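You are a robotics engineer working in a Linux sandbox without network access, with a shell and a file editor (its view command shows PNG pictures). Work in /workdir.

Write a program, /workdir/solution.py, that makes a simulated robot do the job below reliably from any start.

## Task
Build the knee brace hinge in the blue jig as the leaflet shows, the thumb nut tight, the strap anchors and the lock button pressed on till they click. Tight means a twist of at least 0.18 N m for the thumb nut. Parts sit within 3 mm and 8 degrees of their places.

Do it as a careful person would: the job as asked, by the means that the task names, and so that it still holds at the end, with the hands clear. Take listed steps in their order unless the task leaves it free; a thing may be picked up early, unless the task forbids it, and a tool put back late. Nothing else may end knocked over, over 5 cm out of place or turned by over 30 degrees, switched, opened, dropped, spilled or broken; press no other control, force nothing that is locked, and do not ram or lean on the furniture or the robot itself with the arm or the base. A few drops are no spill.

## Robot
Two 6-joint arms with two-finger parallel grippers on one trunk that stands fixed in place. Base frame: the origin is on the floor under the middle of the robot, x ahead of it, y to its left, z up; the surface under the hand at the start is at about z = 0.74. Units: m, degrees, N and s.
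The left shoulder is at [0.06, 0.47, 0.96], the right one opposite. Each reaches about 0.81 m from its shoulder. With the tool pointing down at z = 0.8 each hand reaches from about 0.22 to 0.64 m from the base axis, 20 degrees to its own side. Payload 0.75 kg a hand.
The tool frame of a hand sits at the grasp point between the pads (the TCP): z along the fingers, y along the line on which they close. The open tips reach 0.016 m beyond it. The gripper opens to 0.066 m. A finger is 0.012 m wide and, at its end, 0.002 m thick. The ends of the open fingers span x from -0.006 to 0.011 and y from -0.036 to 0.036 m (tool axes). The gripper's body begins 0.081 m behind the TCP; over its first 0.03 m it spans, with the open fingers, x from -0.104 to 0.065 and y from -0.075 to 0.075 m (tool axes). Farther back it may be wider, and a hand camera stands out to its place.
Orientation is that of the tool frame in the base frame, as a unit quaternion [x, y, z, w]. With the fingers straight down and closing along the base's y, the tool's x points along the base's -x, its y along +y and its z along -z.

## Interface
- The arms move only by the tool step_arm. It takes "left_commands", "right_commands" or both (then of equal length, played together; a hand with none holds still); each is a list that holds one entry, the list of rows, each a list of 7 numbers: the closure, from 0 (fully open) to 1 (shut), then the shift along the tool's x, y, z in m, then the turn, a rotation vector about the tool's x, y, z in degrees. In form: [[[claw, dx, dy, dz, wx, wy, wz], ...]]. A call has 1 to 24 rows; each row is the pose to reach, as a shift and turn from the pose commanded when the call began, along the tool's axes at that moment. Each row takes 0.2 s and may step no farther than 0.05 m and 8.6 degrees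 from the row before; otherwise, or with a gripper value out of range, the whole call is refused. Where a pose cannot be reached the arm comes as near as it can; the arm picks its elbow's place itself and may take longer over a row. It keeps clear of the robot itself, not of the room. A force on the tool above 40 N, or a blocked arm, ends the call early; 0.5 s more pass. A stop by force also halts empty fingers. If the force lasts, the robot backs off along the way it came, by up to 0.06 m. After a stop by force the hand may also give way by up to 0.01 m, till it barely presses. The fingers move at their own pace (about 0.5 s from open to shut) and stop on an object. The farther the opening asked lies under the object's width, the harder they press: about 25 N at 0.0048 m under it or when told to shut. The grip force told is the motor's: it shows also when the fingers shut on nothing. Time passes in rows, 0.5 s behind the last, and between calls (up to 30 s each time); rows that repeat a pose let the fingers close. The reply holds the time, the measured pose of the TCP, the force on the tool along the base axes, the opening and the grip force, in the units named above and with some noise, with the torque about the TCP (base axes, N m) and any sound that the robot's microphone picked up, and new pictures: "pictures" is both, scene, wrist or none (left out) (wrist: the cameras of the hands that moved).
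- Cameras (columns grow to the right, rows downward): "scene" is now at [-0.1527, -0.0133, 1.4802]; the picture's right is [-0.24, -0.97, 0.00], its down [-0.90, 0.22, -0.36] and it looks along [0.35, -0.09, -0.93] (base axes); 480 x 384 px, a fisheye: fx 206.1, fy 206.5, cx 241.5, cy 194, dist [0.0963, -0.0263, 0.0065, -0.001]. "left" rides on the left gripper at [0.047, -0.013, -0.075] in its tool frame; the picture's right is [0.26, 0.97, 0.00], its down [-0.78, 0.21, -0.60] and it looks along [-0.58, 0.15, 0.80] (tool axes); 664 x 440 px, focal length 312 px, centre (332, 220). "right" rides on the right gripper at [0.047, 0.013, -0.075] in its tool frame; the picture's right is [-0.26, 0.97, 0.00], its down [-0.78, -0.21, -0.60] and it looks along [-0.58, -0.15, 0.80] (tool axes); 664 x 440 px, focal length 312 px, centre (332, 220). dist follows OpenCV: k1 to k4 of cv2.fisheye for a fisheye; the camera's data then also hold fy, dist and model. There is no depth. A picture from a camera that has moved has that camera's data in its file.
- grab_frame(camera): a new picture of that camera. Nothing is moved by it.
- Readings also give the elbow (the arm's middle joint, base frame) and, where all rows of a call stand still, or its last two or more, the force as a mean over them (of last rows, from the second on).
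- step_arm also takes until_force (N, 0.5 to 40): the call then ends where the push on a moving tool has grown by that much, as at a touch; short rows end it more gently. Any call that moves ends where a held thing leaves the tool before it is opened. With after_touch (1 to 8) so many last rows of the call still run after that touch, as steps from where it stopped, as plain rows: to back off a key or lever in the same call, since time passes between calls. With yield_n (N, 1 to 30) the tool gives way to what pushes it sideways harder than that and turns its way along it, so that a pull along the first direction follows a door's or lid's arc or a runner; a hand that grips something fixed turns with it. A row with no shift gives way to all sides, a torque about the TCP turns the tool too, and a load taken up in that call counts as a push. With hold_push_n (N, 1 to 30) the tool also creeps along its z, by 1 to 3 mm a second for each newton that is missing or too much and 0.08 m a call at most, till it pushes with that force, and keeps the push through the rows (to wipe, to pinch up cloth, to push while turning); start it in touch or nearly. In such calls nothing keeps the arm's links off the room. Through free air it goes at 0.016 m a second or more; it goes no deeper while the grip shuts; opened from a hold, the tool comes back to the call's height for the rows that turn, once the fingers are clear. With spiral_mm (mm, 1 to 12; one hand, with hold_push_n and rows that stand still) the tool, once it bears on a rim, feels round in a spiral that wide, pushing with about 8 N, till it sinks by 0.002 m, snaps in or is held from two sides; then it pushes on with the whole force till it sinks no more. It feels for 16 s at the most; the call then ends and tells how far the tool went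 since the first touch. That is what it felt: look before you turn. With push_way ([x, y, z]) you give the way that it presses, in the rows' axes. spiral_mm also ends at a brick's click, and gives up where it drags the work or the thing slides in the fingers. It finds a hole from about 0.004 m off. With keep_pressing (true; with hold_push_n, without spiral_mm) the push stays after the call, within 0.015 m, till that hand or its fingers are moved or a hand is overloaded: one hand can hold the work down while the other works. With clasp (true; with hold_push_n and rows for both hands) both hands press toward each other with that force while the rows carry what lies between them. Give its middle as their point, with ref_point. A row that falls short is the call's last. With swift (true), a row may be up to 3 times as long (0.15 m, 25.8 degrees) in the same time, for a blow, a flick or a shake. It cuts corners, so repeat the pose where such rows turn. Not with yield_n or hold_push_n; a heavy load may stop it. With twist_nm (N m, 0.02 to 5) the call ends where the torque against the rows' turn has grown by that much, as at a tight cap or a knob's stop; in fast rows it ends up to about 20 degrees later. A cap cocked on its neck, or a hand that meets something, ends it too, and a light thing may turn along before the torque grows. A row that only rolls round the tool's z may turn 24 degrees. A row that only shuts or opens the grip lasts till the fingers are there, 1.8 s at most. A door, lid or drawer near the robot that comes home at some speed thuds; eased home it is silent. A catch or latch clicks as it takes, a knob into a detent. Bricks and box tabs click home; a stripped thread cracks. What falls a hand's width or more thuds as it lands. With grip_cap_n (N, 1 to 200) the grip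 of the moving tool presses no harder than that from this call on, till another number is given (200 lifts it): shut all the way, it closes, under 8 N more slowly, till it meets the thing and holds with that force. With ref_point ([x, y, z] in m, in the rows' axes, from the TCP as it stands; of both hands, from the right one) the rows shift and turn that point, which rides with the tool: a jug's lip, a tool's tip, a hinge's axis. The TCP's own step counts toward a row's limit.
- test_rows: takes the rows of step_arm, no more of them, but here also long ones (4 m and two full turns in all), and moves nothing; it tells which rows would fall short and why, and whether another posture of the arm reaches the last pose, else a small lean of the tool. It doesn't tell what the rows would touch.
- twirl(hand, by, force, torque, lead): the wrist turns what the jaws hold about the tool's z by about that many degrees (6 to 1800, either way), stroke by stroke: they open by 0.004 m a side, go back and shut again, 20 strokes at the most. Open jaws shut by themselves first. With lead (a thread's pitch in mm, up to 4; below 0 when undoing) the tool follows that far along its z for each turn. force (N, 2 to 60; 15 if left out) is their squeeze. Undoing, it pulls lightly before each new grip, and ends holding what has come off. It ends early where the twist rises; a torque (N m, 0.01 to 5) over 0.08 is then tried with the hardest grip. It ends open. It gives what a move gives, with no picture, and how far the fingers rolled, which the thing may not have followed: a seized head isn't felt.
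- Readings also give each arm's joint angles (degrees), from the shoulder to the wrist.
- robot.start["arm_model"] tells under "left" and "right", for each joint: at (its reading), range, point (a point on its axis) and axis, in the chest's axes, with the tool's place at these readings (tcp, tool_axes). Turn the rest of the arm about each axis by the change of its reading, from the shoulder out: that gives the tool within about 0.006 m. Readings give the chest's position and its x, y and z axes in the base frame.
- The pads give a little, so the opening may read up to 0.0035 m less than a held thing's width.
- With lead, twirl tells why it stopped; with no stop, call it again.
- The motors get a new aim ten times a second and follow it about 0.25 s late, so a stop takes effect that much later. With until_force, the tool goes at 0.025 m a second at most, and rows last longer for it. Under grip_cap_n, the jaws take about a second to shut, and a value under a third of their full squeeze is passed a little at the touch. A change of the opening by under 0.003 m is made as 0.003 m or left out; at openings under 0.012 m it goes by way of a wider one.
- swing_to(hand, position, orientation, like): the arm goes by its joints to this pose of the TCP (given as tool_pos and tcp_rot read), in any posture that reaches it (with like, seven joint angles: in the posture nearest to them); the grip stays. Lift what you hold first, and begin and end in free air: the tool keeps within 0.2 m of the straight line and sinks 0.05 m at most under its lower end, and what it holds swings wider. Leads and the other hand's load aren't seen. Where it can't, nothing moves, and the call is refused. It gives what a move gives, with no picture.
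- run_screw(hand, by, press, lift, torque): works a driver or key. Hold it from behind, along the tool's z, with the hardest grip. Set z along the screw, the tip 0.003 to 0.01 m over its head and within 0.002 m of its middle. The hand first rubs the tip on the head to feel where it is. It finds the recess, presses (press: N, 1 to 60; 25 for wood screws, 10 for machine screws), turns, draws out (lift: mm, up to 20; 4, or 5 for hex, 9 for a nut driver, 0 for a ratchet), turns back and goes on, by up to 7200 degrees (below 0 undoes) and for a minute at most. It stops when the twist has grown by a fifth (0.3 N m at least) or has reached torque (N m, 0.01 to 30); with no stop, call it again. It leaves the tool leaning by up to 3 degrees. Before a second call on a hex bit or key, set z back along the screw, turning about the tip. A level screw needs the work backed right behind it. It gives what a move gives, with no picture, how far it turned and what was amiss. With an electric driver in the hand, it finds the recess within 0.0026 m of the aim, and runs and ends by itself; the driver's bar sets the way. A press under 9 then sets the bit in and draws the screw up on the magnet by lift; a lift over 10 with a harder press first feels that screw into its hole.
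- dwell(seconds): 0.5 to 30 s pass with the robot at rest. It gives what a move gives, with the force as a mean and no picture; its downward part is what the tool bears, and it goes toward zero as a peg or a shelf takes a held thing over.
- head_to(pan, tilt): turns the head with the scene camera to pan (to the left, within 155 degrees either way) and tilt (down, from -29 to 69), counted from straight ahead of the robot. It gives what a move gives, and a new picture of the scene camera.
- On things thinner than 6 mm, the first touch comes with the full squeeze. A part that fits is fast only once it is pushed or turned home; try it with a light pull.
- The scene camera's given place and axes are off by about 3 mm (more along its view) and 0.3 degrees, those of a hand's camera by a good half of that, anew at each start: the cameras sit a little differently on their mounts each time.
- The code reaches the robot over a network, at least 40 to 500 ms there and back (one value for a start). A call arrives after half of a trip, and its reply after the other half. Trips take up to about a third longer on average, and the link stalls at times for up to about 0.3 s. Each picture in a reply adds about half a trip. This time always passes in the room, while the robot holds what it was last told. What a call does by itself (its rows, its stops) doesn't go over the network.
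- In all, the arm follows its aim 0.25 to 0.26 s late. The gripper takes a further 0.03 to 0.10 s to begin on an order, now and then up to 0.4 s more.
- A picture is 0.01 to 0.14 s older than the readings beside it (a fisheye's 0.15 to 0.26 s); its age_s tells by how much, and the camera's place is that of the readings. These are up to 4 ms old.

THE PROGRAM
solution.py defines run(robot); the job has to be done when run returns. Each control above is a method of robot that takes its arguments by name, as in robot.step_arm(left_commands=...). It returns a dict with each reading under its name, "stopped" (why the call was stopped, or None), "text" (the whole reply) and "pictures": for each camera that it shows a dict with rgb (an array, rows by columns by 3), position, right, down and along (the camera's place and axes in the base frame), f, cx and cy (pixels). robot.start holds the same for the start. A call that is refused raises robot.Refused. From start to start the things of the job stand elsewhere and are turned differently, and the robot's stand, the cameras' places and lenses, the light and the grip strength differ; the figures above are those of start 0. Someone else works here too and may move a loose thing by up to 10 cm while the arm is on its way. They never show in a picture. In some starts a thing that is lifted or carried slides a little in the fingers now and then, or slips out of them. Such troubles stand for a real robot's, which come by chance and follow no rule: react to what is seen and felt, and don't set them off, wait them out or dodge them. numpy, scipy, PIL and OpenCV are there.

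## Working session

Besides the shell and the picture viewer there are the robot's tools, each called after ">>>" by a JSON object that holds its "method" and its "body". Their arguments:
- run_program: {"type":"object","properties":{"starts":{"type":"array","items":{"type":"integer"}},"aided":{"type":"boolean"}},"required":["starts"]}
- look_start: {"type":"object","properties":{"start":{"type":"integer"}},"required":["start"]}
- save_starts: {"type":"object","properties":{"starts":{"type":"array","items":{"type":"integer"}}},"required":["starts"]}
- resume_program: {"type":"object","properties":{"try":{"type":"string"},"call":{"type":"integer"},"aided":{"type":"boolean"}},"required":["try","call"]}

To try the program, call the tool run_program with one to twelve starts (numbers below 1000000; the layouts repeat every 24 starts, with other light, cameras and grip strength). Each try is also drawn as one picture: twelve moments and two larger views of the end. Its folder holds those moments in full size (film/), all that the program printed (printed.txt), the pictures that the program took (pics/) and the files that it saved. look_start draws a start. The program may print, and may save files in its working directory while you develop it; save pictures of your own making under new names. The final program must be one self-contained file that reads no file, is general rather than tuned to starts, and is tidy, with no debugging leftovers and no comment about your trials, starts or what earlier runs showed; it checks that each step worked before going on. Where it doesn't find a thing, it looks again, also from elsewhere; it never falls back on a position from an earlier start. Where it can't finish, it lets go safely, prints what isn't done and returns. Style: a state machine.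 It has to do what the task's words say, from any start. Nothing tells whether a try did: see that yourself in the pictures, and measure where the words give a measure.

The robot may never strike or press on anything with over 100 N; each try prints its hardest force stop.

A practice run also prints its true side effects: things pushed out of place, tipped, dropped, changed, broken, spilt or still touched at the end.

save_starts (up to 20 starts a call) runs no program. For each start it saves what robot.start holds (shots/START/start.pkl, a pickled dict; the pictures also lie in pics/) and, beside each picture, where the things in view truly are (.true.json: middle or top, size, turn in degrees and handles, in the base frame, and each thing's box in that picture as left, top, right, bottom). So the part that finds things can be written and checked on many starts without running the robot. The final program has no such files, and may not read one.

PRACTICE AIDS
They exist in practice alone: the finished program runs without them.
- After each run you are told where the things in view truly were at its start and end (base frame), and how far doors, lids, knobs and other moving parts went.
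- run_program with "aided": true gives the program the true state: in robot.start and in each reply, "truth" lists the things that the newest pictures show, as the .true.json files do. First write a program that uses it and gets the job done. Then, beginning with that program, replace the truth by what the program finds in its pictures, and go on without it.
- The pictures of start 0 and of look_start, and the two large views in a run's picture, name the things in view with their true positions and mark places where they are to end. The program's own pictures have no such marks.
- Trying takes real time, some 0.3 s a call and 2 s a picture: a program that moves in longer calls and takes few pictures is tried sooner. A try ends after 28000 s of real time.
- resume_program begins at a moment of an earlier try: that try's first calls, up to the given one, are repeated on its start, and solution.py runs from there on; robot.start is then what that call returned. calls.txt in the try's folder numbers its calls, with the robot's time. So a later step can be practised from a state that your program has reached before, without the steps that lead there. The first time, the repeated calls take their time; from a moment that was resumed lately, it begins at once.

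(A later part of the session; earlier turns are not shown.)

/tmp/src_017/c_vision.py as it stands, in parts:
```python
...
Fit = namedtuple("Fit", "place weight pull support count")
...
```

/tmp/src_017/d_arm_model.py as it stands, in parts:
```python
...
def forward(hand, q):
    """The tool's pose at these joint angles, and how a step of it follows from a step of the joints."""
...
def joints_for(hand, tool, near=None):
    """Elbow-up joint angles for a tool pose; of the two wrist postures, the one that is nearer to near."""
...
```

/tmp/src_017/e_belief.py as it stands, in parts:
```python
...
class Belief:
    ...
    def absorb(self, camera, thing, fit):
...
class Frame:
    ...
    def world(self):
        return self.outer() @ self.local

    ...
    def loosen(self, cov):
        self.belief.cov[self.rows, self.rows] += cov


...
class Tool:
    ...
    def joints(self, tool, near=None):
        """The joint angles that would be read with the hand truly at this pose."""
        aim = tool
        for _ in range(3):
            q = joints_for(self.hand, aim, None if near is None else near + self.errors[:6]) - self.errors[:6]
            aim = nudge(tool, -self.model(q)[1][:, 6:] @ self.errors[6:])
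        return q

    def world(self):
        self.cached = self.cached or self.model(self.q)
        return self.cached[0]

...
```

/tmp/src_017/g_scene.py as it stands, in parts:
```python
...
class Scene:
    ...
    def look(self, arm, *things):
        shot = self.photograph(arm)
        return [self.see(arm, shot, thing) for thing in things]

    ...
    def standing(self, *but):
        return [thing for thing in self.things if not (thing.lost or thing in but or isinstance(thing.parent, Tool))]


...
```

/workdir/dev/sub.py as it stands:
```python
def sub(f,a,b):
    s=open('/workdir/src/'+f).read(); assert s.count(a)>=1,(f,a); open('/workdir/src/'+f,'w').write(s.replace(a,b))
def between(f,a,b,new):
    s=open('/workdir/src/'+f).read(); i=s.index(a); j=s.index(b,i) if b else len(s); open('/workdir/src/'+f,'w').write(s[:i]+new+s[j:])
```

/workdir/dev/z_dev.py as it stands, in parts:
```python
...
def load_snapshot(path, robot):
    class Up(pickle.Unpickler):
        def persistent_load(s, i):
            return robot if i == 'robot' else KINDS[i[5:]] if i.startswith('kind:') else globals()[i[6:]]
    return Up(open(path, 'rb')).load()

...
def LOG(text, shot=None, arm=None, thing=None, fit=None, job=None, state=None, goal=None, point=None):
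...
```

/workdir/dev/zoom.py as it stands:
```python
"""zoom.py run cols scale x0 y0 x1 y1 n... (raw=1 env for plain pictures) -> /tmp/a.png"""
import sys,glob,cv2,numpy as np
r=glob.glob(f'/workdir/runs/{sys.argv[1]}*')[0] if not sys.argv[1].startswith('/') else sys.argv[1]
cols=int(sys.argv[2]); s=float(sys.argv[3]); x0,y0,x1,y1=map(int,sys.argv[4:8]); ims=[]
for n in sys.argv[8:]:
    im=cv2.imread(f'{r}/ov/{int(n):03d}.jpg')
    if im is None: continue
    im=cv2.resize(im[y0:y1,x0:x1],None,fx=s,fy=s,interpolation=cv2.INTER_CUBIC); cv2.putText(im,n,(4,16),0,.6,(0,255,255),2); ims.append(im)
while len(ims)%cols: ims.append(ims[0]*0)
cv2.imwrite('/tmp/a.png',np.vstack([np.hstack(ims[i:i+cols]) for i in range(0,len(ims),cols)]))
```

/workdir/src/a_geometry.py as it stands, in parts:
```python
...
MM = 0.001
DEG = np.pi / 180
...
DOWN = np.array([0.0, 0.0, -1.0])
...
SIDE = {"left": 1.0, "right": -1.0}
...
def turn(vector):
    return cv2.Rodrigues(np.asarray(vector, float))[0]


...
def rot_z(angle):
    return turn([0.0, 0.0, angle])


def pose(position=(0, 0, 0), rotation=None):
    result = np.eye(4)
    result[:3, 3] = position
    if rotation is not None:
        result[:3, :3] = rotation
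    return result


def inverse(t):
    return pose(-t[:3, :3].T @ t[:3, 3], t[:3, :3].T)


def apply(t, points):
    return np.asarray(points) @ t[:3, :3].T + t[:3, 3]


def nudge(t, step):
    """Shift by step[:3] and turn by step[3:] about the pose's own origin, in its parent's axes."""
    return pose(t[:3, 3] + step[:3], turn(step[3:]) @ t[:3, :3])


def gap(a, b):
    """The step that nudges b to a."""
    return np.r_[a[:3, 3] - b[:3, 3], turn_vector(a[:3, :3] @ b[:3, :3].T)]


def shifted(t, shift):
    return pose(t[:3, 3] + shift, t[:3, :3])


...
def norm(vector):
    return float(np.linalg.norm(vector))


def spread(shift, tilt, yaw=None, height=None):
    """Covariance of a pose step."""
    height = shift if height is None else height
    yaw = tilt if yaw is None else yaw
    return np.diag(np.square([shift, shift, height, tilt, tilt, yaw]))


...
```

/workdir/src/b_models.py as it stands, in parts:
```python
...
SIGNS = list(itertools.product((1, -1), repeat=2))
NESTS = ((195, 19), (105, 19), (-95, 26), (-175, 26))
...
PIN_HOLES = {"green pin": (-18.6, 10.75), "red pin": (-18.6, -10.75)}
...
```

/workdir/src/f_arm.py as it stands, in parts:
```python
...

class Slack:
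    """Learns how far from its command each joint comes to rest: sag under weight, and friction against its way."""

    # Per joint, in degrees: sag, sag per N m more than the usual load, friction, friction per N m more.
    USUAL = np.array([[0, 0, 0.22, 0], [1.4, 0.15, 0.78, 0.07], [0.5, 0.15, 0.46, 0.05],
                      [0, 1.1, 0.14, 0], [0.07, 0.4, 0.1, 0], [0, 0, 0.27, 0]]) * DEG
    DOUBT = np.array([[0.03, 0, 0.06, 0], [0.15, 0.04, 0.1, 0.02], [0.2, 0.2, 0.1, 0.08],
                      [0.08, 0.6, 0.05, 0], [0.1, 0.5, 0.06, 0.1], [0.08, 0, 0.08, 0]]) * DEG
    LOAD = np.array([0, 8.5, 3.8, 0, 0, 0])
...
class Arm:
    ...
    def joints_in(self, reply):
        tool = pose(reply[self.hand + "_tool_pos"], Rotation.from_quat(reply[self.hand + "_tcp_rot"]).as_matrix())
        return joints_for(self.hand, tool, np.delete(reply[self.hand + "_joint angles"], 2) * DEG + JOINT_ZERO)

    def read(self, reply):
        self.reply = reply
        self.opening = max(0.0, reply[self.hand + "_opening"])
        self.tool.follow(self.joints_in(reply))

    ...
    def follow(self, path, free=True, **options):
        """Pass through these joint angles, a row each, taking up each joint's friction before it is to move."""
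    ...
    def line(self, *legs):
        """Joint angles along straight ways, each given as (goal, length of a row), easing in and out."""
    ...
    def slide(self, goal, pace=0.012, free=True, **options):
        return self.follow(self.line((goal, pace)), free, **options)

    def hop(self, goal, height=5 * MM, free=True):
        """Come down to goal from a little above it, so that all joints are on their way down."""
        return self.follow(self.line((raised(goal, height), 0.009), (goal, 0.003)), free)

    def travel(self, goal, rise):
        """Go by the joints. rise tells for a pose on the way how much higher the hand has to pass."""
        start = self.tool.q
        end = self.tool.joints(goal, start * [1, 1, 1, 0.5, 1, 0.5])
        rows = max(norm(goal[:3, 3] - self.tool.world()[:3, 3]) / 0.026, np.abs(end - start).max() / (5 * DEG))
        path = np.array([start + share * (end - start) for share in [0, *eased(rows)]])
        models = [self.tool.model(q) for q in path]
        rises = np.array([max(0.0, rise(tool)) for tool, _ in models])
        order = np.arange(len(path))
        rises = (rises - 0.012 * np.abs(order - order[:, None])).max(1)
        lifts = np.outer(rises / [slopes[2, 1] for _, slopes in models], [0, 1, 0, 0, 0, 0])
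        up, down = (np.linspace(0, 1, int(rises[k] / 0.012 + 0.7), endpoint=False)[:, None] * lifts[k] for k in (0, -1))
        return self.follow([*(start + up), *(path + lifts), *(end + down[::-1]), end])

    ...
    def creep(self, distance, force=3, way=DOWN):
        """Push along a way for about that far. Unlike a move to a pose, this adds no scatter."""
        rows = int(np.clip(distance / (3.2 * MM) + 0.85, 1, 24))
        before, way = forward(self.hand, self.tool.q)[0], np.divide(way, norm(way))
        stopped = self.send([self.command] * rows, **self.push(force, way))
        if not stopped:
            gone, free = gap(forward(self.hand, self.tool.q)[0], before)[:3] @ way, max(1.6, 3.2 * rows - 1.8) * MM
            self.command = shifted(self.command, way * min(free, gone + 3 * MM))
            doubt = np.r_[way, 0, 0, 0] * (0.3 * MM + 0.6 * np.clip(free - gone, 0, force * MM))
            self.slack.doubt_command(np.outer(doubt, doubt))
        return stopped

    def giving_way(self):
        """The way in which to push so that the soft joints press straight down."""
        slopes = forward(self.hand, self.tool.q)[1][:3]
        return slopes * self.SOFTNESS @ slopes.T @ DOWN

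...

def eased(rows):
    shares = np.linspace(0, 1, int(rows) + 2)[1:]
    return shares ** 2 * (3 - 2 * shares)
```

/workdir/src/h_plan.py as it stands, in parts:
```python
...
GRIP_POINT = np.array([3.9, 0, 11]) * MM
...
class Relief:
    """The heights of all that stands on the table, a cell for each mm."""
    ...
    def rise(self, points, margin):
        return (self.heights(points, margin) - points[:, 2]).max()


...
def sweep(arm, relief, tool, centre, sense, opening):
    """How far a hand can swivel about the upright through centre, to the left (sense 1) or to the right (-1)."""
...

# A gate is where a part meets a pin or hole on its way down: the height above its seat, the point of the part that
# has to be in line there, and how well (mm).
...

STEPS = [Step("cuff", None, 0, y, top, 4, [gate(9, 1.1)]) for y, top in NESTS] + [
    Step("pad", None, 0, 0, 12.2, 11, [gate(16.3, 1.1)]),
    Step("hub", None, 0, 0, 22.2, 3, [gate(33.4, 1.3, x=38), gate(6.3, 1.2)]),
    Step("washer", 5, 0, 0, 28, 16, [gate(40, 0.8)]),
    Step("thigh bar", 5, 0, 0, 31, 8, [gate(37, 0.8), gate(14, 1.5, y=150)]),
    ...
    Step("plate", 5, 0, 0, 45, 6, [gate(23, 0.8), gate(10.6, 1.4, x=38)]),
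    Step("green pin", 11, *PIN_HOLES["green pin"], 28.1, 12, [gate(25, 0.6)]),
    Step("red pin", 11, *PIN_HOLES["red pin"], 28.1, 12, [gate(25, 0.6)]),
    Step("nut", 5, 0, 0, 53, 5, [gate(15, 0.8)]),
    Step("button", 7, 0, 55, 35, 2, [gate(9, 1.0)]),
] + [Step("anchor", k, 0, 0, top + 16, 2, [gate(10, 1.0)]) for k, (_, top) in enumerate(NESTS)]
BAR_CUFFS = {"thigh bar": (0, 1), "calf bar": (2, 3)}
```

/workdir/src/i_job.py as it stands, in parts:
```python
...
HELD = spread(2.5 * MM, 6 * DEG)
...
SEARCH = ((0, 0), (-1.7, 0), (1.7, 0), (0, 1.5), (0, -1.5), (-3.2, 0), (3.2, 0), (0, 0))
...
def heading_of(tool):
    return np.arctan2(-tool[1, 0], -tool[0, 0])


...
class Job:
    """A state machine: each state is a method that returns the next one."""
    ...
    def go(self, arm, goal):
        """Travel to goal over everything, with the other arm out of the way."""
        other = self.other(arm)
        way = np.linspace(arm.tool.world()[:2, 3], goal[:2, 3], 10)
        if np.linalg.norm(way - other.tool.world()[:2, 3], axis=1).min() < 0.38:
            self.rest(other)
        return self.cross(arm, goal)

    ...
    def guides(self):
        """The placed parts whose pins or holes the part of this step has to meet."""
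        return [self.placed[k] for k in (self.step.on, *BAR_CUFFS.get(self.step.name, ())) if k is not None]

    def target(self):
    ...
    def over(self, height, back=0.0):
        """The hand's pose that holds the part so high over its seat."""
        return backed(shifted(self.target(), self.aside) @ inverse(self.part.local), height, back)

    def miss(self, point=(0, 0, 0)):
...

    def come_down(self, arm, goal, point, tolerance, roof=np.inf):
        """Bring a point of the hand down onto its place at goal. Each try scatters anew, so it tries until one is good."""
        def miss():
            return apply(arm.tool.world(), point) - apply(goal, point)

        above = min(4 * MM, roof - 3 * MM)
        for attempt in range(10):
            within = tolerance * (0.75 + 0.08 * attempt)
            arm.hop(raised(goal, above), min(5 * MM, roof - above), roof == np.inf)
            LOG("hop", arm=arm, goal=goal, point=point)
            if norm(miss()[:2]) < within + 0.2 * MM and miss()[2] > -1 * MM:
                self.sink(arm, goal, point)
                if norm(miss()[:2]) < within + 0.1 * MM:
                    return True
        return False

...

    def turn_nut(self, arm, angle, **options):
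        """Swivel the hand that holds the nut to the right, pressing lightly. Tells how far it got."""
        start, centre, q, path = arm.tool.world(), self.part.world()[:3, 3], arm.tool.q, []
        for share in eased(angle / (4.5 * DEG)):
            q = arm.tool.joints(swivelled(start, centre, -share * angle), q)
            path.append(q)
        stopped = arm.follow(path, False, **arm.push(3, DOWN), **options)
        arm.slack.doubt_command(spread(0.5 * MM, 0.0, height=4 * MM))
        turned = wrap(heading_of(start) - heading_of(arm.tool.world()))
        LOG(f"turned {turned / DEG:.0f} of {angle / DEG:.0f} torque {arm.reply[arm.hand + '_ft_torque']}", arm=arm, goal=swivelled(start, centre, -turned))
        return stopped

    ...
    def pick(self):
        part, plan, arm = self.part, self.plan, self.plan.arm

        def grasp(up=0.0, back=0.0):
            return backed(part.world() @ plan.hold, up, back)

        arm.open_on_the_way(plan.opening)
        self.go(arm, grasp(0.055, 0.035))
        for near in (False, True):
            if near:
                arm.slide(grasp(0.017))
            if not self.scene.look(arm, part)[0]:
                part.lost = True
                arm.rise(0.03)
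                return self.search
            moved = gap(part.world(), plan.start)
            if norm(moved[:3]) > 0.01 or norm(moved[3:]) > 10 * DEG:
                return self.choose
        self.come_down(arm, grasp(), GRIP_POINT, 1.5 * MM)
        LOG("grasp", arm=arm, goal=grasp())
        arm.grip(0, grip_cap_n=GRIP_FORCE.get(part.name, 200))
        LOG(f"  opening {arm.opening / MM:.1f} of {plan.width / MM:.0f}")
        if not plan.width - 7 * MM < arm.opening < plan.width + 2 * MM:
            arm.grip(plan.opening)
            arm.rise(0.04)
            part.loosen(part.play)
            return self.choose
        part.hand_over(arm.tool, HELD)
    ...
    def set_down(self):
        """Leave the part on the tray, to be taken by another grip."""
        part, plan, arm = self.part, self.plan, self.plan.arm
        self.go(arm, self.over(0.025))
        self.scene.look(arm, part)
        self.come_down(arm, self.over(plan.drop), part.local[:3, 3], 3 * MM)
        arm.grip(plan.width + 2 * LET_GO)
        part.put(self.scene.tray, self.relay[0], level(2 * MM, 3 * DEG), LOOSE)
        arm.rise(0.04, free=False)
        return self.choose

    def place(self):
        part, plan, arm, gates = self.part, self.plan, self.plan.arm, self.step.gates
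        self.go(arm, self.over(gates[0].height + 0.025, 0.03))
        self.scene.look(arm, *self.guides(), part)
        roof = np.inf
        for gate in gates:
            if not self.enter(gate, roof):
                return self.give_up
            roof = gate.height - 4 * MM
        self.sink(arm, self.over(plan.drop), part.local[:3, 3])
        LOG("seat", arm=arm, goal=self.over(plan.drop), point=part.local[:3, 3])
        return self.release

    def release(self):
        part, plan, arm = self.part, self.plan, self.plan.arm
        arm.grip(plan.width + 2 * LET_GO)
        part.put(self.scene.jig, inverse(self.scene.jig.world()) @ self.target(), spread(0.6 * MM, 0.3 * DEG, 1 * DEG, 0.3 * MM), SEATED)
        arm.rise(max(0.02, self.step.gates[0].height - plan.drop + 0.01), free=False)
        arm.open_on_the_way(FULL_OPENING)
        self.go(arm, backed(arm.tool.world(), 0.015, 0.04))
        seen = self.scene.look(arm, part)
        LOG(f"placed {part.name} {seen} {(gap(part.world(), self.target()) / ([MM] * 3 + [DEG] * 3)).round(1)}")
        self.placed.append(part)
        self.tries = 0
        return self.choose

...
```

```bash
cd /workdir; grep -v "  ? \| jig \| tray " runs/019_start3/log.txt | cut -c1-230
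```

```text
[725    0.0] == choose step 14 cpu 1
[725    0.0] plan nut right cost 5.7 tilt 47 drop 0.0 relay False
[725    0.0] == pick step 14 cpu 1
[729 1110.2]   right nut 0.93 n83 d [-0.4  0.   0.1 -0.   0.  -2.6] s 0 | seen [ 633.8 -283.1  740.1] true [0.628, -0.289] foot 0.74 yaw -53.0 tilt 0
[731 1112.8]   right nut 0.90 n109 d [ 0.1  0.1  0.2 -0.   0.1 -3.5] s 3 | seen [ 634.1 -283.   740.2] true [0.628, -0.289] foot 0.74 yaw -53.0 tilt 0
[732 1115.0]   hop: miss [-0.6 -0.   5. ] [-0.1 -0.1  0.3] F [-2. -3.  1.] open 46.6
[733 1116.1]   sink 5.0: miss [-0.6 -0.6  0.4] [-0.2 -0.   0.1] F [-2. -3.  1.] open 46.6
[733 1116.1]   grasp: miss [-0.6 -0.6  0.4] [-0.2 -0.   0.1] F [-2. -3.  1.] open 46.6
[734 1117.5]   opening 33.0 of 35
[735 1119.2] == place step 14 cpu 2
[738 1126.2]   right hub 0.81 n9 d [-0.1  0.1 -0.  -0.1 -0.1 -0. ] s 0 | seen [595.4  15.6 762. ] true [0.6, 0.01] foot 0.762 yaw -90.0 tilt 0
[738 1126.2]   right nut 0.92 n73 d [-0.2 -0.  -0.1 -0.3  0.6 -0.3] s 1 | seen [574.9  -4.6 836.6] true [0.573, -0.01] foot 0.836 yaw 18.0 tilt 0
[740 1128.7]   right hub 0.69 n12 d [-0.2  0.1  0.1 -0.1 -0.1 -0. ] s 0 | seen [595.3  15.6 762.1] true [0.6, 0.01] foot 0.762 yaw -90.0 tilt 0
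[740 1128.7]   right nut 0.95 n78 d [-0.1  0.1 -0.   0.1  0.4 -0.7] s 0 | seen [595.7  15.4 817.4] true [0.594, 0.01] foot 0.817 yaw 18.0 tilt 1
[741 1131.1]   hop: miss [-0.3  0.9  5.1] [ 0.1 -0.1  0. ] F [ 1. -0. -0.] open 33.0
[742 1132.8]   hop: miss [-2.1  0.7  0.3] [ 0.1  0.1 -0. ] F [ 2.  0. -0.] open 33.0
[743 1134.6]   hop: miss [-2.   0.  -0.8] [ 0.4  0.2 -0.6] F [-4.  1.  1.] open 33.0
[744 1136.5]   hop: miss [-1.3 -0.5  0.6] [ 0.1  0.  -0.3] F [-1.  0.  0.] open 33.0
[745 1138.3]   hop: miss [-0.8 -0.3  1.3] [-0.4 -0.   0.3] F [ 2. -1.  0.] open 33.0
[746 1139.2]   sink 1.3: miss [-0.5 -0.3  1.4] [-0.3 -0.   0.3] F [1. 1. 1.] open 33.0
[747 1140.2]   sink 1.4: miss [-0.8 -0.7  0.5] [-0.3 -0.   0.3] F [ 1. -1.  0.] open 33.0
[748 1142.0]   hop: miss [-3.9  0.4  1.4] [ 0.2  0.1 -0.3] F [ 1. -1. -0.] open 33.0
[749 1143.8]   hop: miss [-2.6  1.   1.1] [ 0.3  0.3 -0.2] F [-3.  1.  1.] open 33.0
[750 1145.6]   hop: miss [-1.7  0.5  2.6] [ 0.2  0.2 -0.2] F [-3. -0.  0.] open 33.0
[751 1147.3]   hop: miss [-0.8 -0.2  3.6] [-0.2  0.1  0.1] F [-2.  0.  1.] open 33.0
[752 1148.3]   sink 3.6: miss [-0.2 -0.2  4.1] [-0.1 -0.2 -0.1] F [-1.  1. -0.] open 33.0
[753 1149.5]   sink 4.1: miss [-0.3 -0.2  0. ] [-0.  -0.2 -0.1] F [-1. -0.  1.] open 33.0
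[754 1151.4]   sink 16.5: miss [ 2.4 -0.7 14.4] [-0.1 -1.1 -0.1] F [-1.  1.  3.] open 33.0
[755 1153.2]   sink 14.4: miss [ 2.9 -0.8 14.2] [-0.1 -1.3 -0.2] F [-0.  0.  3.] open 33.0
[756 1153.2]   right nut 0.96 n75 d [-0.1 -0.3  0.  -0.8  0.5 -0.9] s 2 | seen [597.5  16.5 807.4] true [0.596, 0.011] foot 0.807 yaw 19.0 tilt 1
[756 1153.2] == first_turn step 14 cpu 2
[757 1156.5]   turned 32 of 32 torque [0.02, 0.01, 0.06]: miss [ 4.4 -0.5  0.2] [ 0.1 -0.8  0.2] F [-4. -4.  3.] open 32.6
[758 1156.5]   right nut 0.91 n58 d [-0.3 -0.2 -0.  -0.5  1.  -0.4] s 1 | seen [601.4  17.3 807.5] true [0.599, 0.011] foot 0.807 yaw -12.0 tilt 1
[762 1164.2]   right nut 0.31 n24 d [ 0.3 -0.2 -6.4  2.6 -0.5 -0.4] s 222 | seen [602.2  17.8 801.7] true [0.61, 0.014] foot 0.781 yaw -33.0 tilt 63
[764 1175.7] == screw step 14 cpu 3
[765 1175.7]   left nut 0.33 n29 d [ 0.4 -0.2 -6.6  1.3 -0.2 -0.1] s 173 | seen [602.3  17.8 801.6] true [0.61, 0.014] foot 0.781 yaw -33.0 tilt 63
[766 1178.8]   hop: miss [-0.4 -0.7  4.6] [ 0.1  0.1 -0.3] F [-0.  0.  0.] open 47.6
[767 1180.1]   sink 4.6: miss [-0.9  1.6 -3.7] [0.6 0.6 0. ] F [-3.  4.  1.] open 47.6
[768 1182.0]   hop: miss [-0.1 -0.7  4.7] [ 0.2  0.2 -0.2] F [-1.  1.  0.] open 47.6
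[769 1183.2]   sink 4.7: miss [-0.2 -1.   1.9] [-0.   0.1 -0.3] F [ 0. -0.  1.] open 47.6
[770 1184.1]   sink 1.9: miss [-0.4 -0.8 -0.8] [ 0.1  0.1 -0.2] F [1. 1. 0.] open 47.6
[771 1184.1]   left nut 0.11 n9 d [-0.2 -1.1 -2.9  4.5 -0.6  0.5] s 77 | seen [601.7  16.9 805.2] true [0.61, 0.014] foot 0.781 yaw -33.0 tilt 63
[771 1184.1]   stroke 0 height 15.1: miss [-0.4 -0.8 -1. ] [-0.   0.1 -0.2] F [1. 1. 0.] open 47.6
[772 1186.0]   gripped torque [0.01, 0.04, -0.05]: miss [-0.9 -0.3 -5.7] [ 0.4  0.2 -0.1] F [-1.  1.  0.] open 0.0
[773 1190.8]   turned 81 of 80 torque [-0.02, -0.04, 0.02]: miss [  7.1  -1.2 -11.6] [ 0.8 -0.7  0.9] F [-2. -4.  4.] open 0.0
[774 1192.1] opened torque [-0.06, 0.16, 0.07]
[775 1197.1] == screw step 14 cpu 3
[776 1197.1]   left nut 0.10 n4 d [ 0.  -0.7 -2.9 -0.1 -0.5 -1.5] s 18 | seen [601.9  17.3 805.3] true [0.7, -0.049] foot 0.74 yaw 149.0 tilt 180
[776 1197.1]   stroke 1 height 15.1: miss [  1.3  -1.6 -22. ] [ 0.4  0.1 -0.4] F [-4.  5.  2.] open 48.6
[777 1199.2]   gripped torque [0.0, 0.02, 0.0]: miss [  1.1  -2.1 -21.8] [ 0.1  0.1 -0.1] F [-4.  4.  1.] open 4.1
[778 1204.0]     ! step_arm stopped in row 20 (left hand): the held thing left the tool; the commanded pose is now the measured one ['stopped in row 20 (left hand): the held thing left the tool; the commanded pose is now the measu
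[778 1204.0]   turned 81 of 80 torque [-0.01, -0.02, 0.0]: miss [13.1 -5.5  1.1] [ 0.8 -1.4  1. ] F [1. 0. 3.] open 0.0
[779 1205.4] opened torque [-0.03, 0.02, -0.01]
[780 1210.3] == screw step 14 cpu 4
[781 1210.3]   left nut 0.12 n14 d [ 0.4 -0.5  6.9  2.4  0.5 -3.9] s 69
[781 1210.3]   stroke 2 height 15.1: miss [-0.4  1.5 21.9] [-0.9  0.3  0.4] F [-4.  5.  1.] open 47.6
[782 1212.2]   gripped torque [0.02, 0.02, 0.0]: miss [-0.4  1.  20.5] [-1.   0.2  0.7] F [-3.  4.  1.] open 0.0
[783 1216.6]   turned 79 of 80 torque [0.0, -0.03, 0.04]: miss [  2.5   2.5 -48.4] [ 0.6 -0.7  0.7] F [-3. -4.  4.] open 0.0
[784 1217.9] opened torque [-0.05, 0.04, 0.05]
[785 1218.9] == screw step 14 cpu 4
[786 1218.9]   left nut 0.39 n14 d [ 0.4 -0.3  5.9  1.2  0.3  3.6] s 35
[786 1218.9]   stroke 3 height 15.1: miss [ 13.1   7.1 -23.8] [ -0.4  -0.8 -77.6] F [-2.  3.  5.] open 47.9
[787 1221.3]   gripped torque [0.04, 0.0, 0.02]: miss [  7.8   2.1 -28.3] [ -0.4  -0.4 -78.1] F [ 3. -1.  3.] open 0.0
[789 1223.3]   turned 1 of 80 torque [0.0, -0.03, 0.02]: miss [-0.8 -4.9 -0.1] [-0.1  0.1 -0.2] F [1. 1. 4.] open 0.0
[790 1224.9] opened torque [-0.07, 0.04, 0.06]
[792 1229.5] == screw step 14 cpu 4
[793 1229.5]   left nut 0.00 n0 d [0. 0. 0. 0. 0. 0.] s 0
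[793 1229.5]   stroke 4 height 15.1: miss [119.1 154.3  -5.6] [0.2 1.1 8. ] F [-6.  4.  2.] open 47.9
[794 1231.4]   gripped torque [0.02, 0.04, 0.02]: miss [120.6 151.7  -0.2] [-0.3  0.6  7.7] F [ 0. -0.  1.] open 0.0
[795 1232.4]   turned -1 of 80 torque [-0.03, 0.01, 0.0]: miss [16.6 17.5 -4.5] [-0.   0.1 -0. ] F [-2.  2.  2.] open 0.0
[796 1233.8] opened torque [-0.05, 0.05, 0.05]
[796 1233.8] Traceback (most recent call last):
  File "solution.py", line 1778, in run
    job.run(state)
    ~~~~~~~^^^^^^^
  File "solution.py", line 1416, in run
    state = state()
  File "solution.py", line 1832, in screw
    arm.follow(path)
    ~~~~~~~~~~^^^^^^
  File "solution.py", line 957, in follow
    path = [start, *path, path[-1]]
                          ~~~~^^^^
IndexError: list index out of range
```

```bash
cd /workdir
cat > /tmp/j.py <<'EOF'
exec(open('/workdir/dev/rp.py').read().split('if __name__')[0])
np.set_printoptions(precision=2,floatmode='fixed',sign=' ')
job,_,_=load_snapshot('/workdir/runs/017_start3/snap/725_choose.pkl',None); hand='right'; arm=job.arms[hand]
print((arm.slack.values[:24].reshape(6,4)/DEG)); print(arm.slack.values[24:]/([MM]*3+[DEG]*3))
cmd=nudge(arm.command,arm.slack.values[24:]); qp=arm.tool.q; cp=joints_for(hand,cmd,qp)
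for n,name,kw,rep in pickle.load(open('/workdir/runs/019_start3/calls.pkl','rb')):
    if name!='step_arm' or hand+'_commands' not in kw or n>761: continue
    tb=kw[hand+'_commands'][0]; rows=[cmd@pose(t[1:4],turn(np.multiply(t[4:],DEG))) for t in tb]; c0=cmd; cmd=rows[-1]
    if 'hold_push_n' in kw: cmd=shifted(cmd,c0[:3,:3]@kw['push_way']*max(1.6,3.2*len(tb)-1.8)*MM)
    q=arm.joints_in(rep); c=joints_for(hand,cmd,q)
    print(n,'C' if 'hold_push_n' in kw else ' ',f'r{len(tb):2d} q',(q/DEG).round(0).astype(int),'dc',(c-cp)/DEG,'dq',(q-qp)/DEG,'q-c',(q-c)/DEG)
    if n in (742,748,749):
        for r in rows: print('      row',(joints_for(hand,r,q)-cp)/DEG)
    qp,cp=q,c
EOF
python3 /tmp/j.py; python3 dev/zoom.py 019 3 1.6 200 90 464 290 740 756 758 762 765
```

```text
[[ 0.06  0.00  0.20  0.00]
 [ 1.47  0.20  0.69  0.04]
 [ 0.37  0.07  0.45  0.02]
 [-0.08  0.66  0.15  0.00]
 [ 0.06  0.50  0.07 -0.01]
 [ 0.19  0.00  0.25  0.00]]
[-2.38 -4.71 -2.47 -0.21  0.50  0.25]
727   r24 q [ 32  52  76 -65  43 100] dc [ 25.10  50.08 -35.58 -67.13 -26.64 104.55] dq [ 24.53  49.39 -34.62 -65.78 -26.58 103.35] q-c [-0.23  0.80  0.05  1.28  0.65 -1.34]
728   r 1 q [ 32  52  76 -65  43 101] dc [ 0.00  0.00  0.00  0.00  0.00  0.00] dq [ 0.04  0.01 -0.00 -0.15 -0.08  0.20] q-c [-0.20  0.82  0.04  1.13  0.57 -1.14]
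730   r 7 q [ 29  61  68 -65  42 100] dc [-3.14  8.65 -8.89  0.41 -0.15 -0.43] dq [-2.74  8.63 -8.63  0.10 -0.36 -0.27] q-c [ 0.20  0.79  0.31  0.82  0.36 -0.97]
732   r 5 q [ 29  63  66 -65  44 102] dc [ 0.82  2.46 -2.21  0.23  1.93  1.78] dq [ 0.37  2.23 -1.84 -0.10  1.69  1.97] q-c [-0.25  0.56  0.67  0.48  0.13 -0.78]
733 C r 2 q [ 29  64  66 -65  44 103] dc [ 0.00  0.58 -0.12 -0.43 -0.19  0.60] dq [-0.02  0.59 -0.22 -0.17 -0.02  0.38] q-c [-0.27  0.58  0.57  0.75  0.29 -0.99]
734   r 2 q [ 29  64  66 -65  44 103] dc [ 0.00  0.00  0.00  0.00  0.00  0.00] dq [ 0.01  0.09 -0.14 -0.09 -0.18  0.14] q-c [-0.26  0.66  0.43  0.65  0.11 -0.85]
735   r 5 q [ 29  60  66 -62  45  99] dc [-0.17 -5.28  1.70  3.19  1.28 -4.54] dq [ 0.02 -3.36  0.43  3.21  1.45 -4.12] q-c [-0.08  2.58 -0.84  0.67  0.27 -0.43]
736   r24 q [ 40  60  52  11  24 -14] dc [  11.07   -0.25  -14.59   74.09  -22.27 -113.72] dq [  10.84   -0.40  -13.77   72.74  -21.37 -112.39] q-c [-0.31  2.43 -0.02 -0.67  1.17  0.90]
737   r 3 q [ 40  60  52  10  24 -14] dc [ 0.06 -0.01 -0.07  0.41 -0.12 -0.63] dq [ 0.12 -0.05 -0.23 -0.14 -0.08 -0.10] q-c [-0.25  2.40 -0.18 -1.23  1.21  1.43]
739   r 6 q [ 40  68  39   9  28 -12] dc [  0.21   9.90 -13.19  -2.47   4.24   2.86] dq [  0.15   8.63 -13.07  -1.50   4.11   1.65] q-c [-0.30  1.12 -0.05 -0.26  1.09  0.22]
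741   r 5 q [ 40  69  39  10  27 -14] dc [-0.41  0.21  1.23  1.01 -0.73 -1.62] dq [-0.02  0.08  0.46  1.13 -0.58 -1.49] q-c [ 0.09  0.99 -0.83 -0.14  1.24  0.36]
742   r 5 q [ 40  69  40  10  27 -14] dc [-0.01  0.05 -0.05 -0.02  0.02  0.13] dq [ 0.00  0.05  0.78  0.03 -0.66 -0.08] q-c [ 0.09  1.00  0.01 -0.08  0.57  0.15]
      row [ 0.03 -0.99 -0.66 -0.05  0.01  0.12]
      row [-0.01 -0.19 -1.08 -0.50  0.68  0.13]
      row [-0.01 -0.17 -0.12 -0.11  0.30  0.12]
      row [-0.01  0.05 -0.05 -0.02  0.02  0.13]
      row [-0.01  0.05 -0.05 -0.02  0.02  0.13]
743   r 5 q [ 40  69  40  10  27 -13] dc [-0.01 -0.02 -0.13 -0.01  0.08  0.58] dq [-0.01  0.20 -0.24 -0.53  0.12  1.10] q-c [ 0.09  1.21 -0.11 -0.60  0.61  0.67]
744   r 6 q [ 40  69  40  10  27 -13] dc [-0.01 -0.04 -0.13  0.04  0.05 -0.77] dq [-0.03 -0.03 -0.13  0.02 -0.02 -0.48] q-c [ 0.08  1.22 -0.11 -0.63  0.53  0.96]
745   r 5 q [ 40  69  40  10  27 -14] dc [ 0.21  0.02 -0.06 -0.01  0.06 -0.03] dq [-0.01  0.03 -0.16  0.34  0.10 -1.07] q-c [-0.14  1.22 -0.21 -0.28  0.57 -0.08]
746 C r 1 q [ 40  69  40  10  27 -14] dc [ 0.00  0.14  0.05  0.07 -0.18 -0.07] dq [-0.03  0.06 -0.12  0.26  0.05 -0.21] q-c [-0.17  1.15 -0.38 -0.08  0.80 -0.22]
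747 C r 1 q [ 40  69  40  10  27 -14] dc [ 0.00  0.14  0.05  0.07 -0.18 -0.07] dq [-0.04  0.02  0.15  0.13 -0.16 -0.16] q-c [-0.22  1.02 -0.28 -0.02  0.83 -0.30]
748   r 5 q [ 40  68  41  10  26 -13] dc [ 0.19 -0.26 -0.14 -0.14  0.42  0.88] dq [ 0.10 -0.85  1.44 -0.29 -0.46  1.07] q-c [-0.30  0.43  1.30 -0.17 -0.05 -0.11]
      row [ 0.11 -1.67 -0.42  0.07 -0.10 -0.30]
      row [ 0.19 -2.20 -1.09 -0.62  1.12  0.90]
      row [ 0.19 -0.50 -0.16 -0.24  0.69  0.89]
      row [ 0.19 -0.26 -0.14 -0.14  0.42  0.88]
      row [ 0.19 -0.26 -0.14 -0.14  0.42  0.88]
749   r 5 q [ 40  68  40  10  27 -13] dc [-0.41 -0.05 -0.22 -0.04  0.21 -0.32] dq [ 0.04  0.48 -1.01 -0.08  0.75  0.08] q-c [ 0.14  0.96  0.51 -0.21  0.49  0.29]
      row [-0.38 -0.78  0.96 -0.14 -0.75 -0.30]
      row [-0.41 -0.50 -1.09 -0.51  0.90 -0.31]
      row [-0.41 -0.26 -0.30 -0.15  0.51 -0.31]
      row [-0.41 -0.05 -0.22 -0.04  0.21 -0.32]
      row [-0.41 -0.05 -0.22 -0.04  0.21 -0.32]
750   r 5 q [ 40  69  40  10  27 -13] dc [ 0.01 -0.03 -0.12 -0.05  0.09  0.13] dq [-0.03  0.04 -0.33 -0.09  0.19  0.07] q-c [ 0.11  1.03  0.30 -0.25  0.59  0.22]
751   r 5 q [ 40  69  40  10  27 -13] dc [-0.01  0.01 -0.06 -0.13  0.02 -0.45] dq [-0.01  0.09 -0.29 -0.24  0.04 -0.27] q-c [ 0.10  1.12  0.07 -0.36  0.60  0.40]
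752 C r 1 q [ 40  69  40  10  27 -13] dc [ 0.00  0.13  0.05  0.06 -0.18 -0.07] dq [ 0.02 -0.02  0.07 -0.02 -0.33  0.23] q-c [ 0.12  0.96  0.09 -0.45  0.45  0.70]
753 C r 2 q [ 40  69  40  10  26 -14] dc [ 0.00  0.39  0.14  0.19 -0.52 -0.21] dq [-0.04  0.33  0.18  0.46 -0.52 -0.44] q-c [ 0.09  0.90  0.13 -0.18  0.46  0.48]
754 C r 6 q [ 40  69  40  11  25 -14] dc [ 0.01  1.58  0.33  0.75 -1.89 -0.83] dq [-0.02  0.49 -0.07  0.49 -1.31 -0.56] q-c [ 0.06 -0.19 -0.28 -0.44  1.03  0.75]
755 C r 5 q [ 40  69  40  11  25 -14] dc [ 0.00  1.40  0.05  0.66 -1.43 -0.71] dq [ 0.01  0.06  0.03 -0.05 -0.25  0.09] q-c [ 0.07 -1.53 -0.30 -1.15  2.21  1.55]
757 C r10 q [ 48  78  23 -39  45  54] dc [  8.65   9.98 -16.32 -54.65  18.86  75.47] dq [  8.00   8.40 -16.63 -49.94  20.28  68.49] q-c [-0.57 -3.11 -0.61  3.57  3.63 -5.43]
759   r 2 q [ 48  78  23 -39  45  54] dc [ 0.00  0.00  0.00  0.00  0.00  0.00] dq [ 0.03  0.05 -0.14 -0.10 -0.03 -0.08] q-c [-0.55 -3.06 -0.75  3.47  3.60 -5.50]
760   r 6 q [ 48  76  21 -37  48  51] dc [-0.43 -6.02  1.63  1.79  1.14 -3.40] dq [-0.02 -1.91 -2.09  2.86  3.01 -3.61] q-c [-0.14  1.05 -4.47  4.54  5.47 -5.70]
761   r 9 q [ 51  65  42 -45  42  63] dc [ 2.49 -9.85 19.78 -9.76 -4.78 13.77] dq [  2.25 -11.36  21.36  -8.29  -6.23  11.90] q-c [-0.37 -0.47 -2.89  6.01  4.02 -7.57]
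```

View /tmp/a.png

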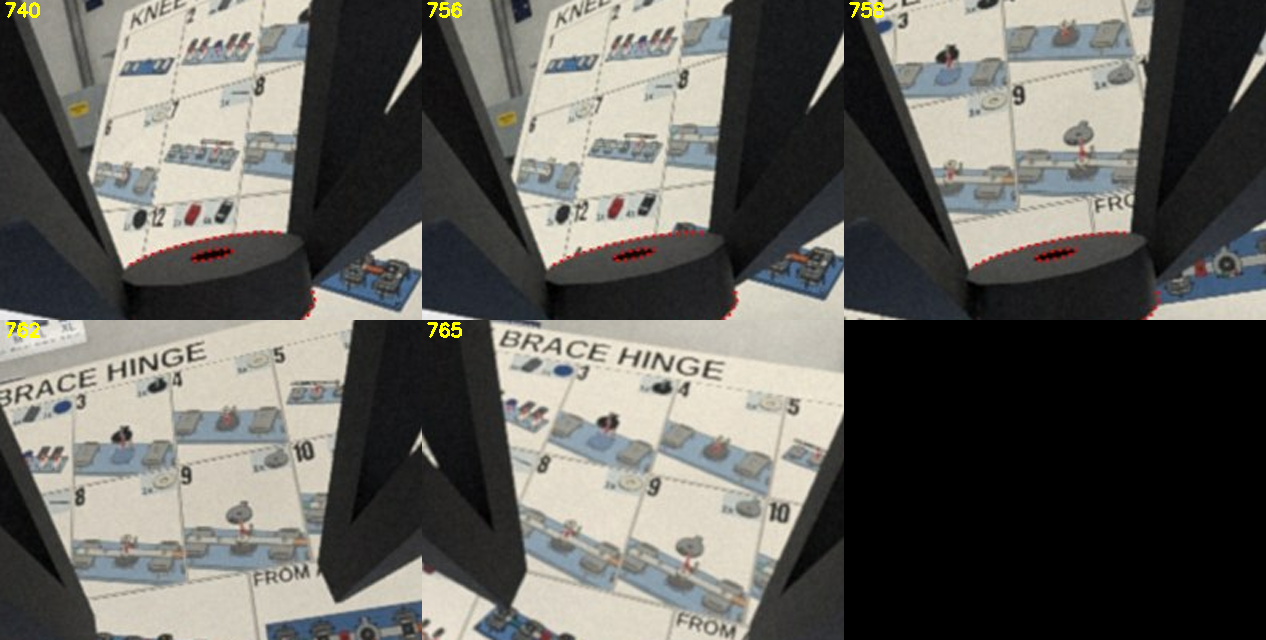

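```bash
cd /workdir && python3 dev/zoom.py 019 3 1.6 180 230 464 440 738 740 756 758 762 765
```

```text
(no output)
```

View /tmp/a.png

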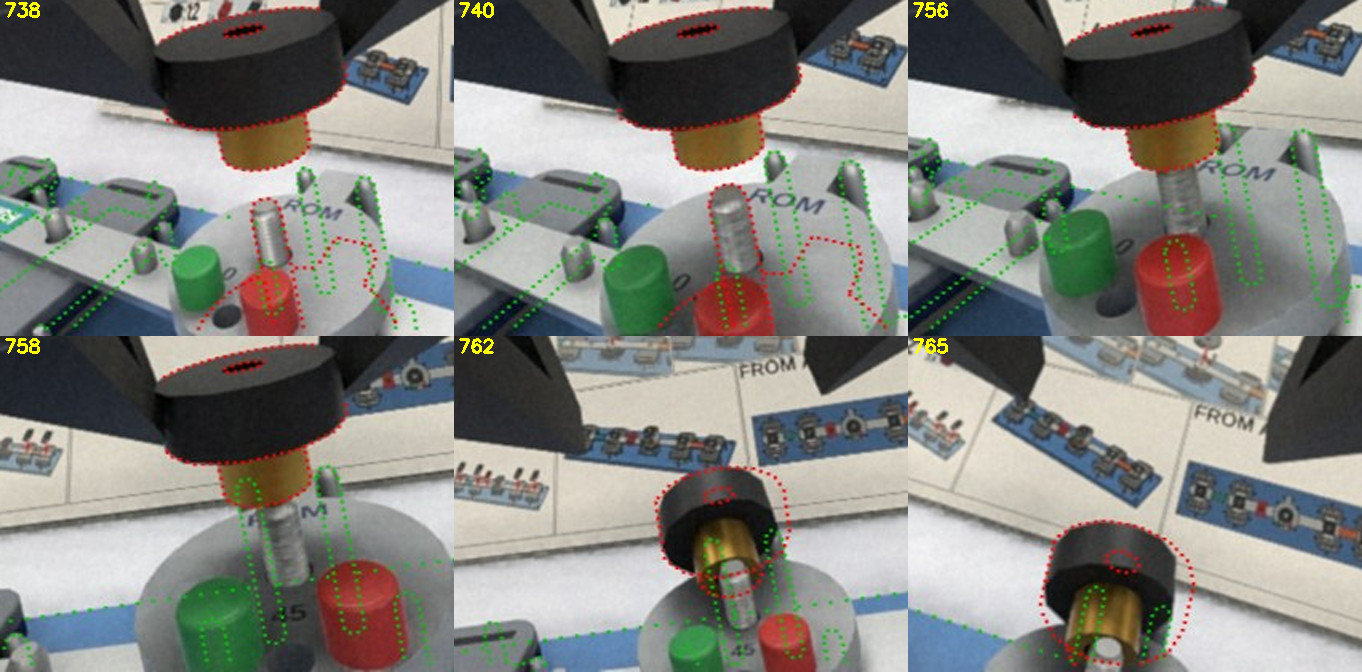

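```bash
cd /workdir && cat > /tmp/ed.py <<'EOF'
exec(open('/workdir/dev/sub.py').read())
between('f_arm.py','    def hop(','    def travel(','''    def inlet(self, goal):
        """Two level ways along which the hand can close in on goal while it sinks, with no joint having to turn back."""
        q = self.tool.joints(goal, self.tool.q)
        slopes = forward(self.hand, q)[1]
        rates, levers = np.linalg.pinv(slopes, 0.003)[:, :3], np.linalg.norm(slopes[:3], axis=0)

        def turning_back(ways):
            moves = (DOWN + SLANT * np.array([[1, 1], [0, 0], [2, 0], [0, 2], [2, 2]]) @ ways) @ rates.T * GLIDE
            return (np.clip(-np.sign(moves[0]) * moves, 0, 2 * Slack.USUAL[:, 2]) @ levers).sum()

        return min((rot_z(-SIDE[self.hand] * q[0]).T[:2] * np.array(signs)[:, None] for signs in SIGNS), key=turning_back)

    def hover(self, goal):
        """Come to rest on the slanting way down to goal, with every joint's friction taken up. Gives the inlet."""
        ways = self.inlet(goal)
        back = -(DOWN + SLANT * ways.sum(0)) * GLIDE
        self.follow(self.line((shifted(goal, 2.2 * back), 0.013), (shifted(goal, back), 0.005)))
        return ways

    def lacking(self, goal, point):
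        return apply(goal, point) - apply(self.tool.world(), point)

    def glide(self, goal, point, ways):
        """From a hover, creep until a point of the hand is at its place at goal. Tells how far beside it that ends."""
        for _ in range(5):
            lack = self.lacking(goal, point)
            if lack[2] > -0.9 * MM:
                break
            down = min(-lack[2], 5 * MM)
            level = np.clip(ways @ lack * min(1.0, 1.4 * down / -lack[2]), 0, 2.5 * SLANT * down) @ ways
            self.creep(down, way=level + DOWN * creep_length(creep_rows(down)))
            LOG("glide", arm=self, goal=goal, point=point)
        return norm(self.lacking(goal, point)[:2])

    def sink(self, goal, point, way=DOWN):
        """Lower a point of the hand gently to its height at goal. Tells whether it got there."""
        stalls = 0
        while -self.lacking(goal, point)[2] > 1 * MM and stalls < 2:
            before = -self.lacking(goal, point)[2]
            self.creep(before, way=way)
            LOG(f"sink {before / MM:.1f}", arm=self, goal=goal, point=point)
            stalls += -self.lacking(goal, point)[2] > 0.7 * before
        return stalls < 2

''')
sub('f_arm.py','''        rows = int(np.clip(distance / (3.2 * MM) + 0.85, 1, 24))
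''','''        rows = creep_rows(distance)
''')
sub('f_arm.py','max(1.6, 3.2 * rows - 1.8) * MM\n','creep_length(rows)\n')
sub('f_arm.py','''def eased(rows):''','''def creep_rows(distance):
    return int(np.clip(distance / (3.2 * MM) + 0.85, 1, 24))


def creep_length(rows):
    """How far a push of so many rows goes through free air."""
    return max(1.6, 3.2 * rows - 1.8) * MM


def eased(rows):''')
sub('f_arm.py','''class Slack:''','''# The last stretch down to a goal: its height, and how much it slants.
GLIDE, SLANT = 9.6 * MM, 0.17


class Slack:''')
between('i_job.py','    def come_down(','    def turn_nut(','''    def come_down(self, arm, goal, point, tolerance, *things):
        """Bring a point of the hand down to its place at the pose goal(), with a last look at these things on the way."""
        for attempt in range(5):
            ways = arm.hover(goal())
            LOG("hover", arm=arm, goal=goal(), point=point())
            if things and attempt in (0, 2):
                self.scene.look(arm, *things)
                LOG("hover", arm=arm, goal=goal(), point=point())
            lack, within = ways @ arm.lacking(goal(), point()), tolerance * (1 + 0.2 * attempt)
            if -within < lack.min() and lack.max() < 2.3 * SLANT * GLIDE + within and arm.glide(goal(), point(), ways) < within:
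                return True
        return False

    def held_point(self):
        return self.part.local[:3, 3]

''')
sub('i_job.py','''        for near in (False, True):
            if near:
                arm.slide(grasp(0.017))
            if not self.scene.look(arm, part)[0]:
                part.lost = True
                arm.rise(0.03)
                return self.search
            moved = gap(part.world(), plan.start)
            if norm(moved[:3]) > 0.01 or norm(moved[3:]) > 10 * DEG:
                return self.choose
        self.come_down(arm, grasp(), GRIP_POINT, 1.5 * MM)
''','''        if not self.scene.look(arm, part)[0]:
            part.lost = True
            return self.search
        moved = gap(part.world(), plan.start)
        if norm(moved[:3]) > 0.01 or norm(moved[3:]) > 10 * DEG:
            return self.choose
        self.come_down(arm, grasp, lambda: GRIP_POINT, 1.2 * MM, part)
''')
sub('i_job.py','self.come_down(arm, self.over(plan.drop), part.local[:3, 3], 3 * MM)','self.come_down(arm, lambda: self.over(plan.drop), self.held_point, 3 * MM)')
between('i_job.py','    def place(self):','    def release(','''    def place(self):
        part, plan, arm, step = self.part, self.plan, self.plan.arm, self.step
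        gate = step.gate * MM
        self.go(arm, self.over(gate + 0.025, 0.03))
        self.scene.look(arm, *self.guides(), part)
        for aside in SEARCH:
            self.aside = rot_z(heading_of(arm.tool.world())) @ [*aside, 0] * MM
            self.come_down(arm, lambda: self.over(gate + 1.5 * MM), self.held_point, step.within * MM, *self.guides(), part)
            for _ in range(3):
                arm.sink(self.over(plan.drop), self.held_point())
                part.loosen(0.1 * HELD)
                self.scene.look(arm, part)
                LOG(f"entered {aside}", arm=arm, goal=self.over(plan.drop), point=self.held_point())
                height = self.miss()[2]
                if height < plan.drop + 2.5 * MM:
                    return self.release
                if height > gate - 5 * MM:
                    break
                self.scene.look(arm, *self.guides())
                arm.slide(self.over(min(height + 6 * MM, gate - 3 * MM)), 0.004, free=False)
            arm.rise(gate + 8 * MM - height, 0.006, free=False)
            part.loosen(0.1 * HELD)
        return self.give_up

''')
sub('i_job.py','self.step.gates[0].height - plan.drop + 0.01','self.step.gate * MM - plan.drop + 0.01')
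between('h_plan.py','# A gate is where','BAR_CUFFS','''# A part's seat (mm): x and y in the frame of the part of step `on` (None: the jig), and z over the table.
# gate: how high above its seat it first meets a pin or a hole. within: how well it has to be in line there.
# fall: from how far above its seat it may be left to slide down.
Step = namedtuple("Step", "name on x y z gate within fall")
STEPS = [Step("cuff", None, 0, y, top, 9, 0.9, 4) for y, top in NESTS] + [
    Step("pad", None, 0, 0, 12.2, 16.3, 0.9, 11),
    Step("hub", None, 0, 0, 22.2, 33.4, 0.8, 3),
    Step("washer", 5, 0, 0, 28, 40, 0.55, 16),
    Step("thigh bar", 5, 0, 0, 31, 37, 0.55, 8),
    Step("washer", 5, 0, 0, 35, 33, 0.55, 16),
    Step("calf bar", 5, 0, 0, 38, 30, 0.55, 8),
    Step("washer", 5, 0, 0, 42, 26, 0.55, 16),
    Step("plate", 5, 0, 0, 45, 23, 0.55, 6),
    Step("green pin", 11, *PIN_HOLES["green pin"], 28.1, 25, 0.5, 12),
    Step("red pin", 11, *PIN_HOLES["red pin"], 28.1, 25, 0.5, 12),
    Step("nut", 5, 0, 0, 53, 15, 0.5, 5),
    Step("button", 7, 0, 55, 35, 9, 0.7, 2),
] + [Step("anchor", k, 0, 0, top + 16, 10, 0.7, 2) for k, (_, top) in enumerate(NESTS)]
''')
sub('i_job.py','''        return [self.placed[k] for k in (self.step.on, *BAR_CUFFS.get(self.step.name, ())) if k is not None]
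''','''        steps = [] if self.step.on is None else [self.step.on, *BAR_CUFFS.get(self.step.name, ())]
        return [self.placed[k] for k in steps] + self.on_post()[-1:] * (self.step.on == HUB)

    def on_post(self):
        return [part for part, step in zip(self.placed, STEPS) if step.on == HUB]

    def tie(self, part, base, step):
        """A part on a pin is in line with it, so either tells where the other is."""
        place = inverse(base.world()) @ part.world()
        place[:2, 3] = step.x * MM, step.y * MM
        self.scene.belief.absorb(base, part, Fit(place, np.diag([1, 1, 0, 0, 0, 0]) / (0.35 * MM) ** 2, np.zeros(6), 1, 1))
''')
sub('h_plan.py','BAR_CUFFS =','HUB = 5\nBAR_CUFFS =')
sub('h_plan.py','", 5, 0, 0,','", HUB, 0, 0,')
sub('h_plan.py','HUB = 5\nBAR_CUFFS =','BAR_CUFFS =')
sub('h_plan.py','STEPS = [Step(','HUB, THIGH_BAR, PLATE = 5, 7, 11\nSTEPS = [Step(')
sub('h_plan.py','pin", 11,','pin", PLATE,'); sub('h_plan.py','"button", 7,','"button", THIGH_BAR,')
EOF
python3 /tmp/ed.py
cat > /tmp/x.py <<'EOF'
old_place = Job.place
def place(self):
    part, plan, arm, gate = self.part, self.plan, self.plan.arm, self.step.gate * MM
    self.placed[HUB].loosen(spread(0.8 * MM, 0.0, 0.0, 0.0)); self.placed[PLATE].loosen(spread(0.8 * MM, 0.0, 0.0, 0.0))
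    self.tie(self.placed[PLATE], self.placed[HUB], STEPS[PLATE])
    self.go(arm, self.over(gate + 0.025, 0.03))
    self.scene.look(arm, *self.guides(), part)
    for aside in ((0, 0), (-1.3, 0), (-2.4, 0), (-0.7, 1.2), (-0.7, -1.2), (-0.5, 0)):
        self.aside = rot_z(heading_of(arm.tool.world())) @ [*aside, 0] * MM
        self.come_down(arm, lambda: self.over(gate + 1.5 * MM), self.held_point, 0.5 * MM, *self.guides(), part)
        arm.creep(4.6 * MM); LOG("touch", arm=arm, goal=self.over(gate), point=self.held_point())
        self.scene.look(arm, *self.guides(), part)
        arm.sink(self.over(0), self.held_point(), arm.giving_way())
        part.loosen(0.1 * HELD)
        self.scene.look(arm, *self.guides(), part)
        LOG(f"entered {aside}", arm=arm, goal=self.over(gate), point=self.held_point())
        if self.miss()[2] < gate - 2.2 * MM or aside == (-0.5, 0): break
        arm.rise(0.008, 0.006, free=False)
    return self.first_turn
def first_turn(self):
    part, plan, arm = self.part, self.plan, self.plan.arm
    relief = Relief(self.scene.standing())
    self.turn_nut(arm, max(12 * DEG, sweep(arm, relief, arm.tool.world(), part.world()[:3, 3], -1, 0.036)))
    self.scene.look(arm, *self.guides(), part)
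    raise StopIteration
Job.place, Job.first_turn = place, first_turn
Job.relay = []; Job.aside = np.zeros(3)
EOF
sed -i 's/stopped = arm.follow(path, False, \*\*arm.push(3, DOWN), \*\*options)/stopped = arm.follow(path, False, **options)/' src/i_job.py
python3 dev/build.py snap=/workdir/runs/017_start3/snap/725_choose.pkl extra=/tmp/x.py && python3 - <<'EOF'
exec(open('/workdir/dev/rp.py').read().split('if __name__')[0])
job,_,_=load_snapshot('/workdir/runs/019_start3/snap/735_place.pkl',None); arm=job.plan.arm
for g in (job.over(.016),arm.tool.world()): print(arm.inlet(g).round(2))
print(arm.giving_way()/norm(arm.giving_way()))
EOF
```

```text
1836 lines
[[-0.76 -0.65 -0.  ]
 [ 0.65 -0.76 -0.  ]]
[[ 0.87  0.49  0.  ]
 [ 0.49 -0.87 -0.  ]]
[-0.413  -0.1113 -0.9039]
```

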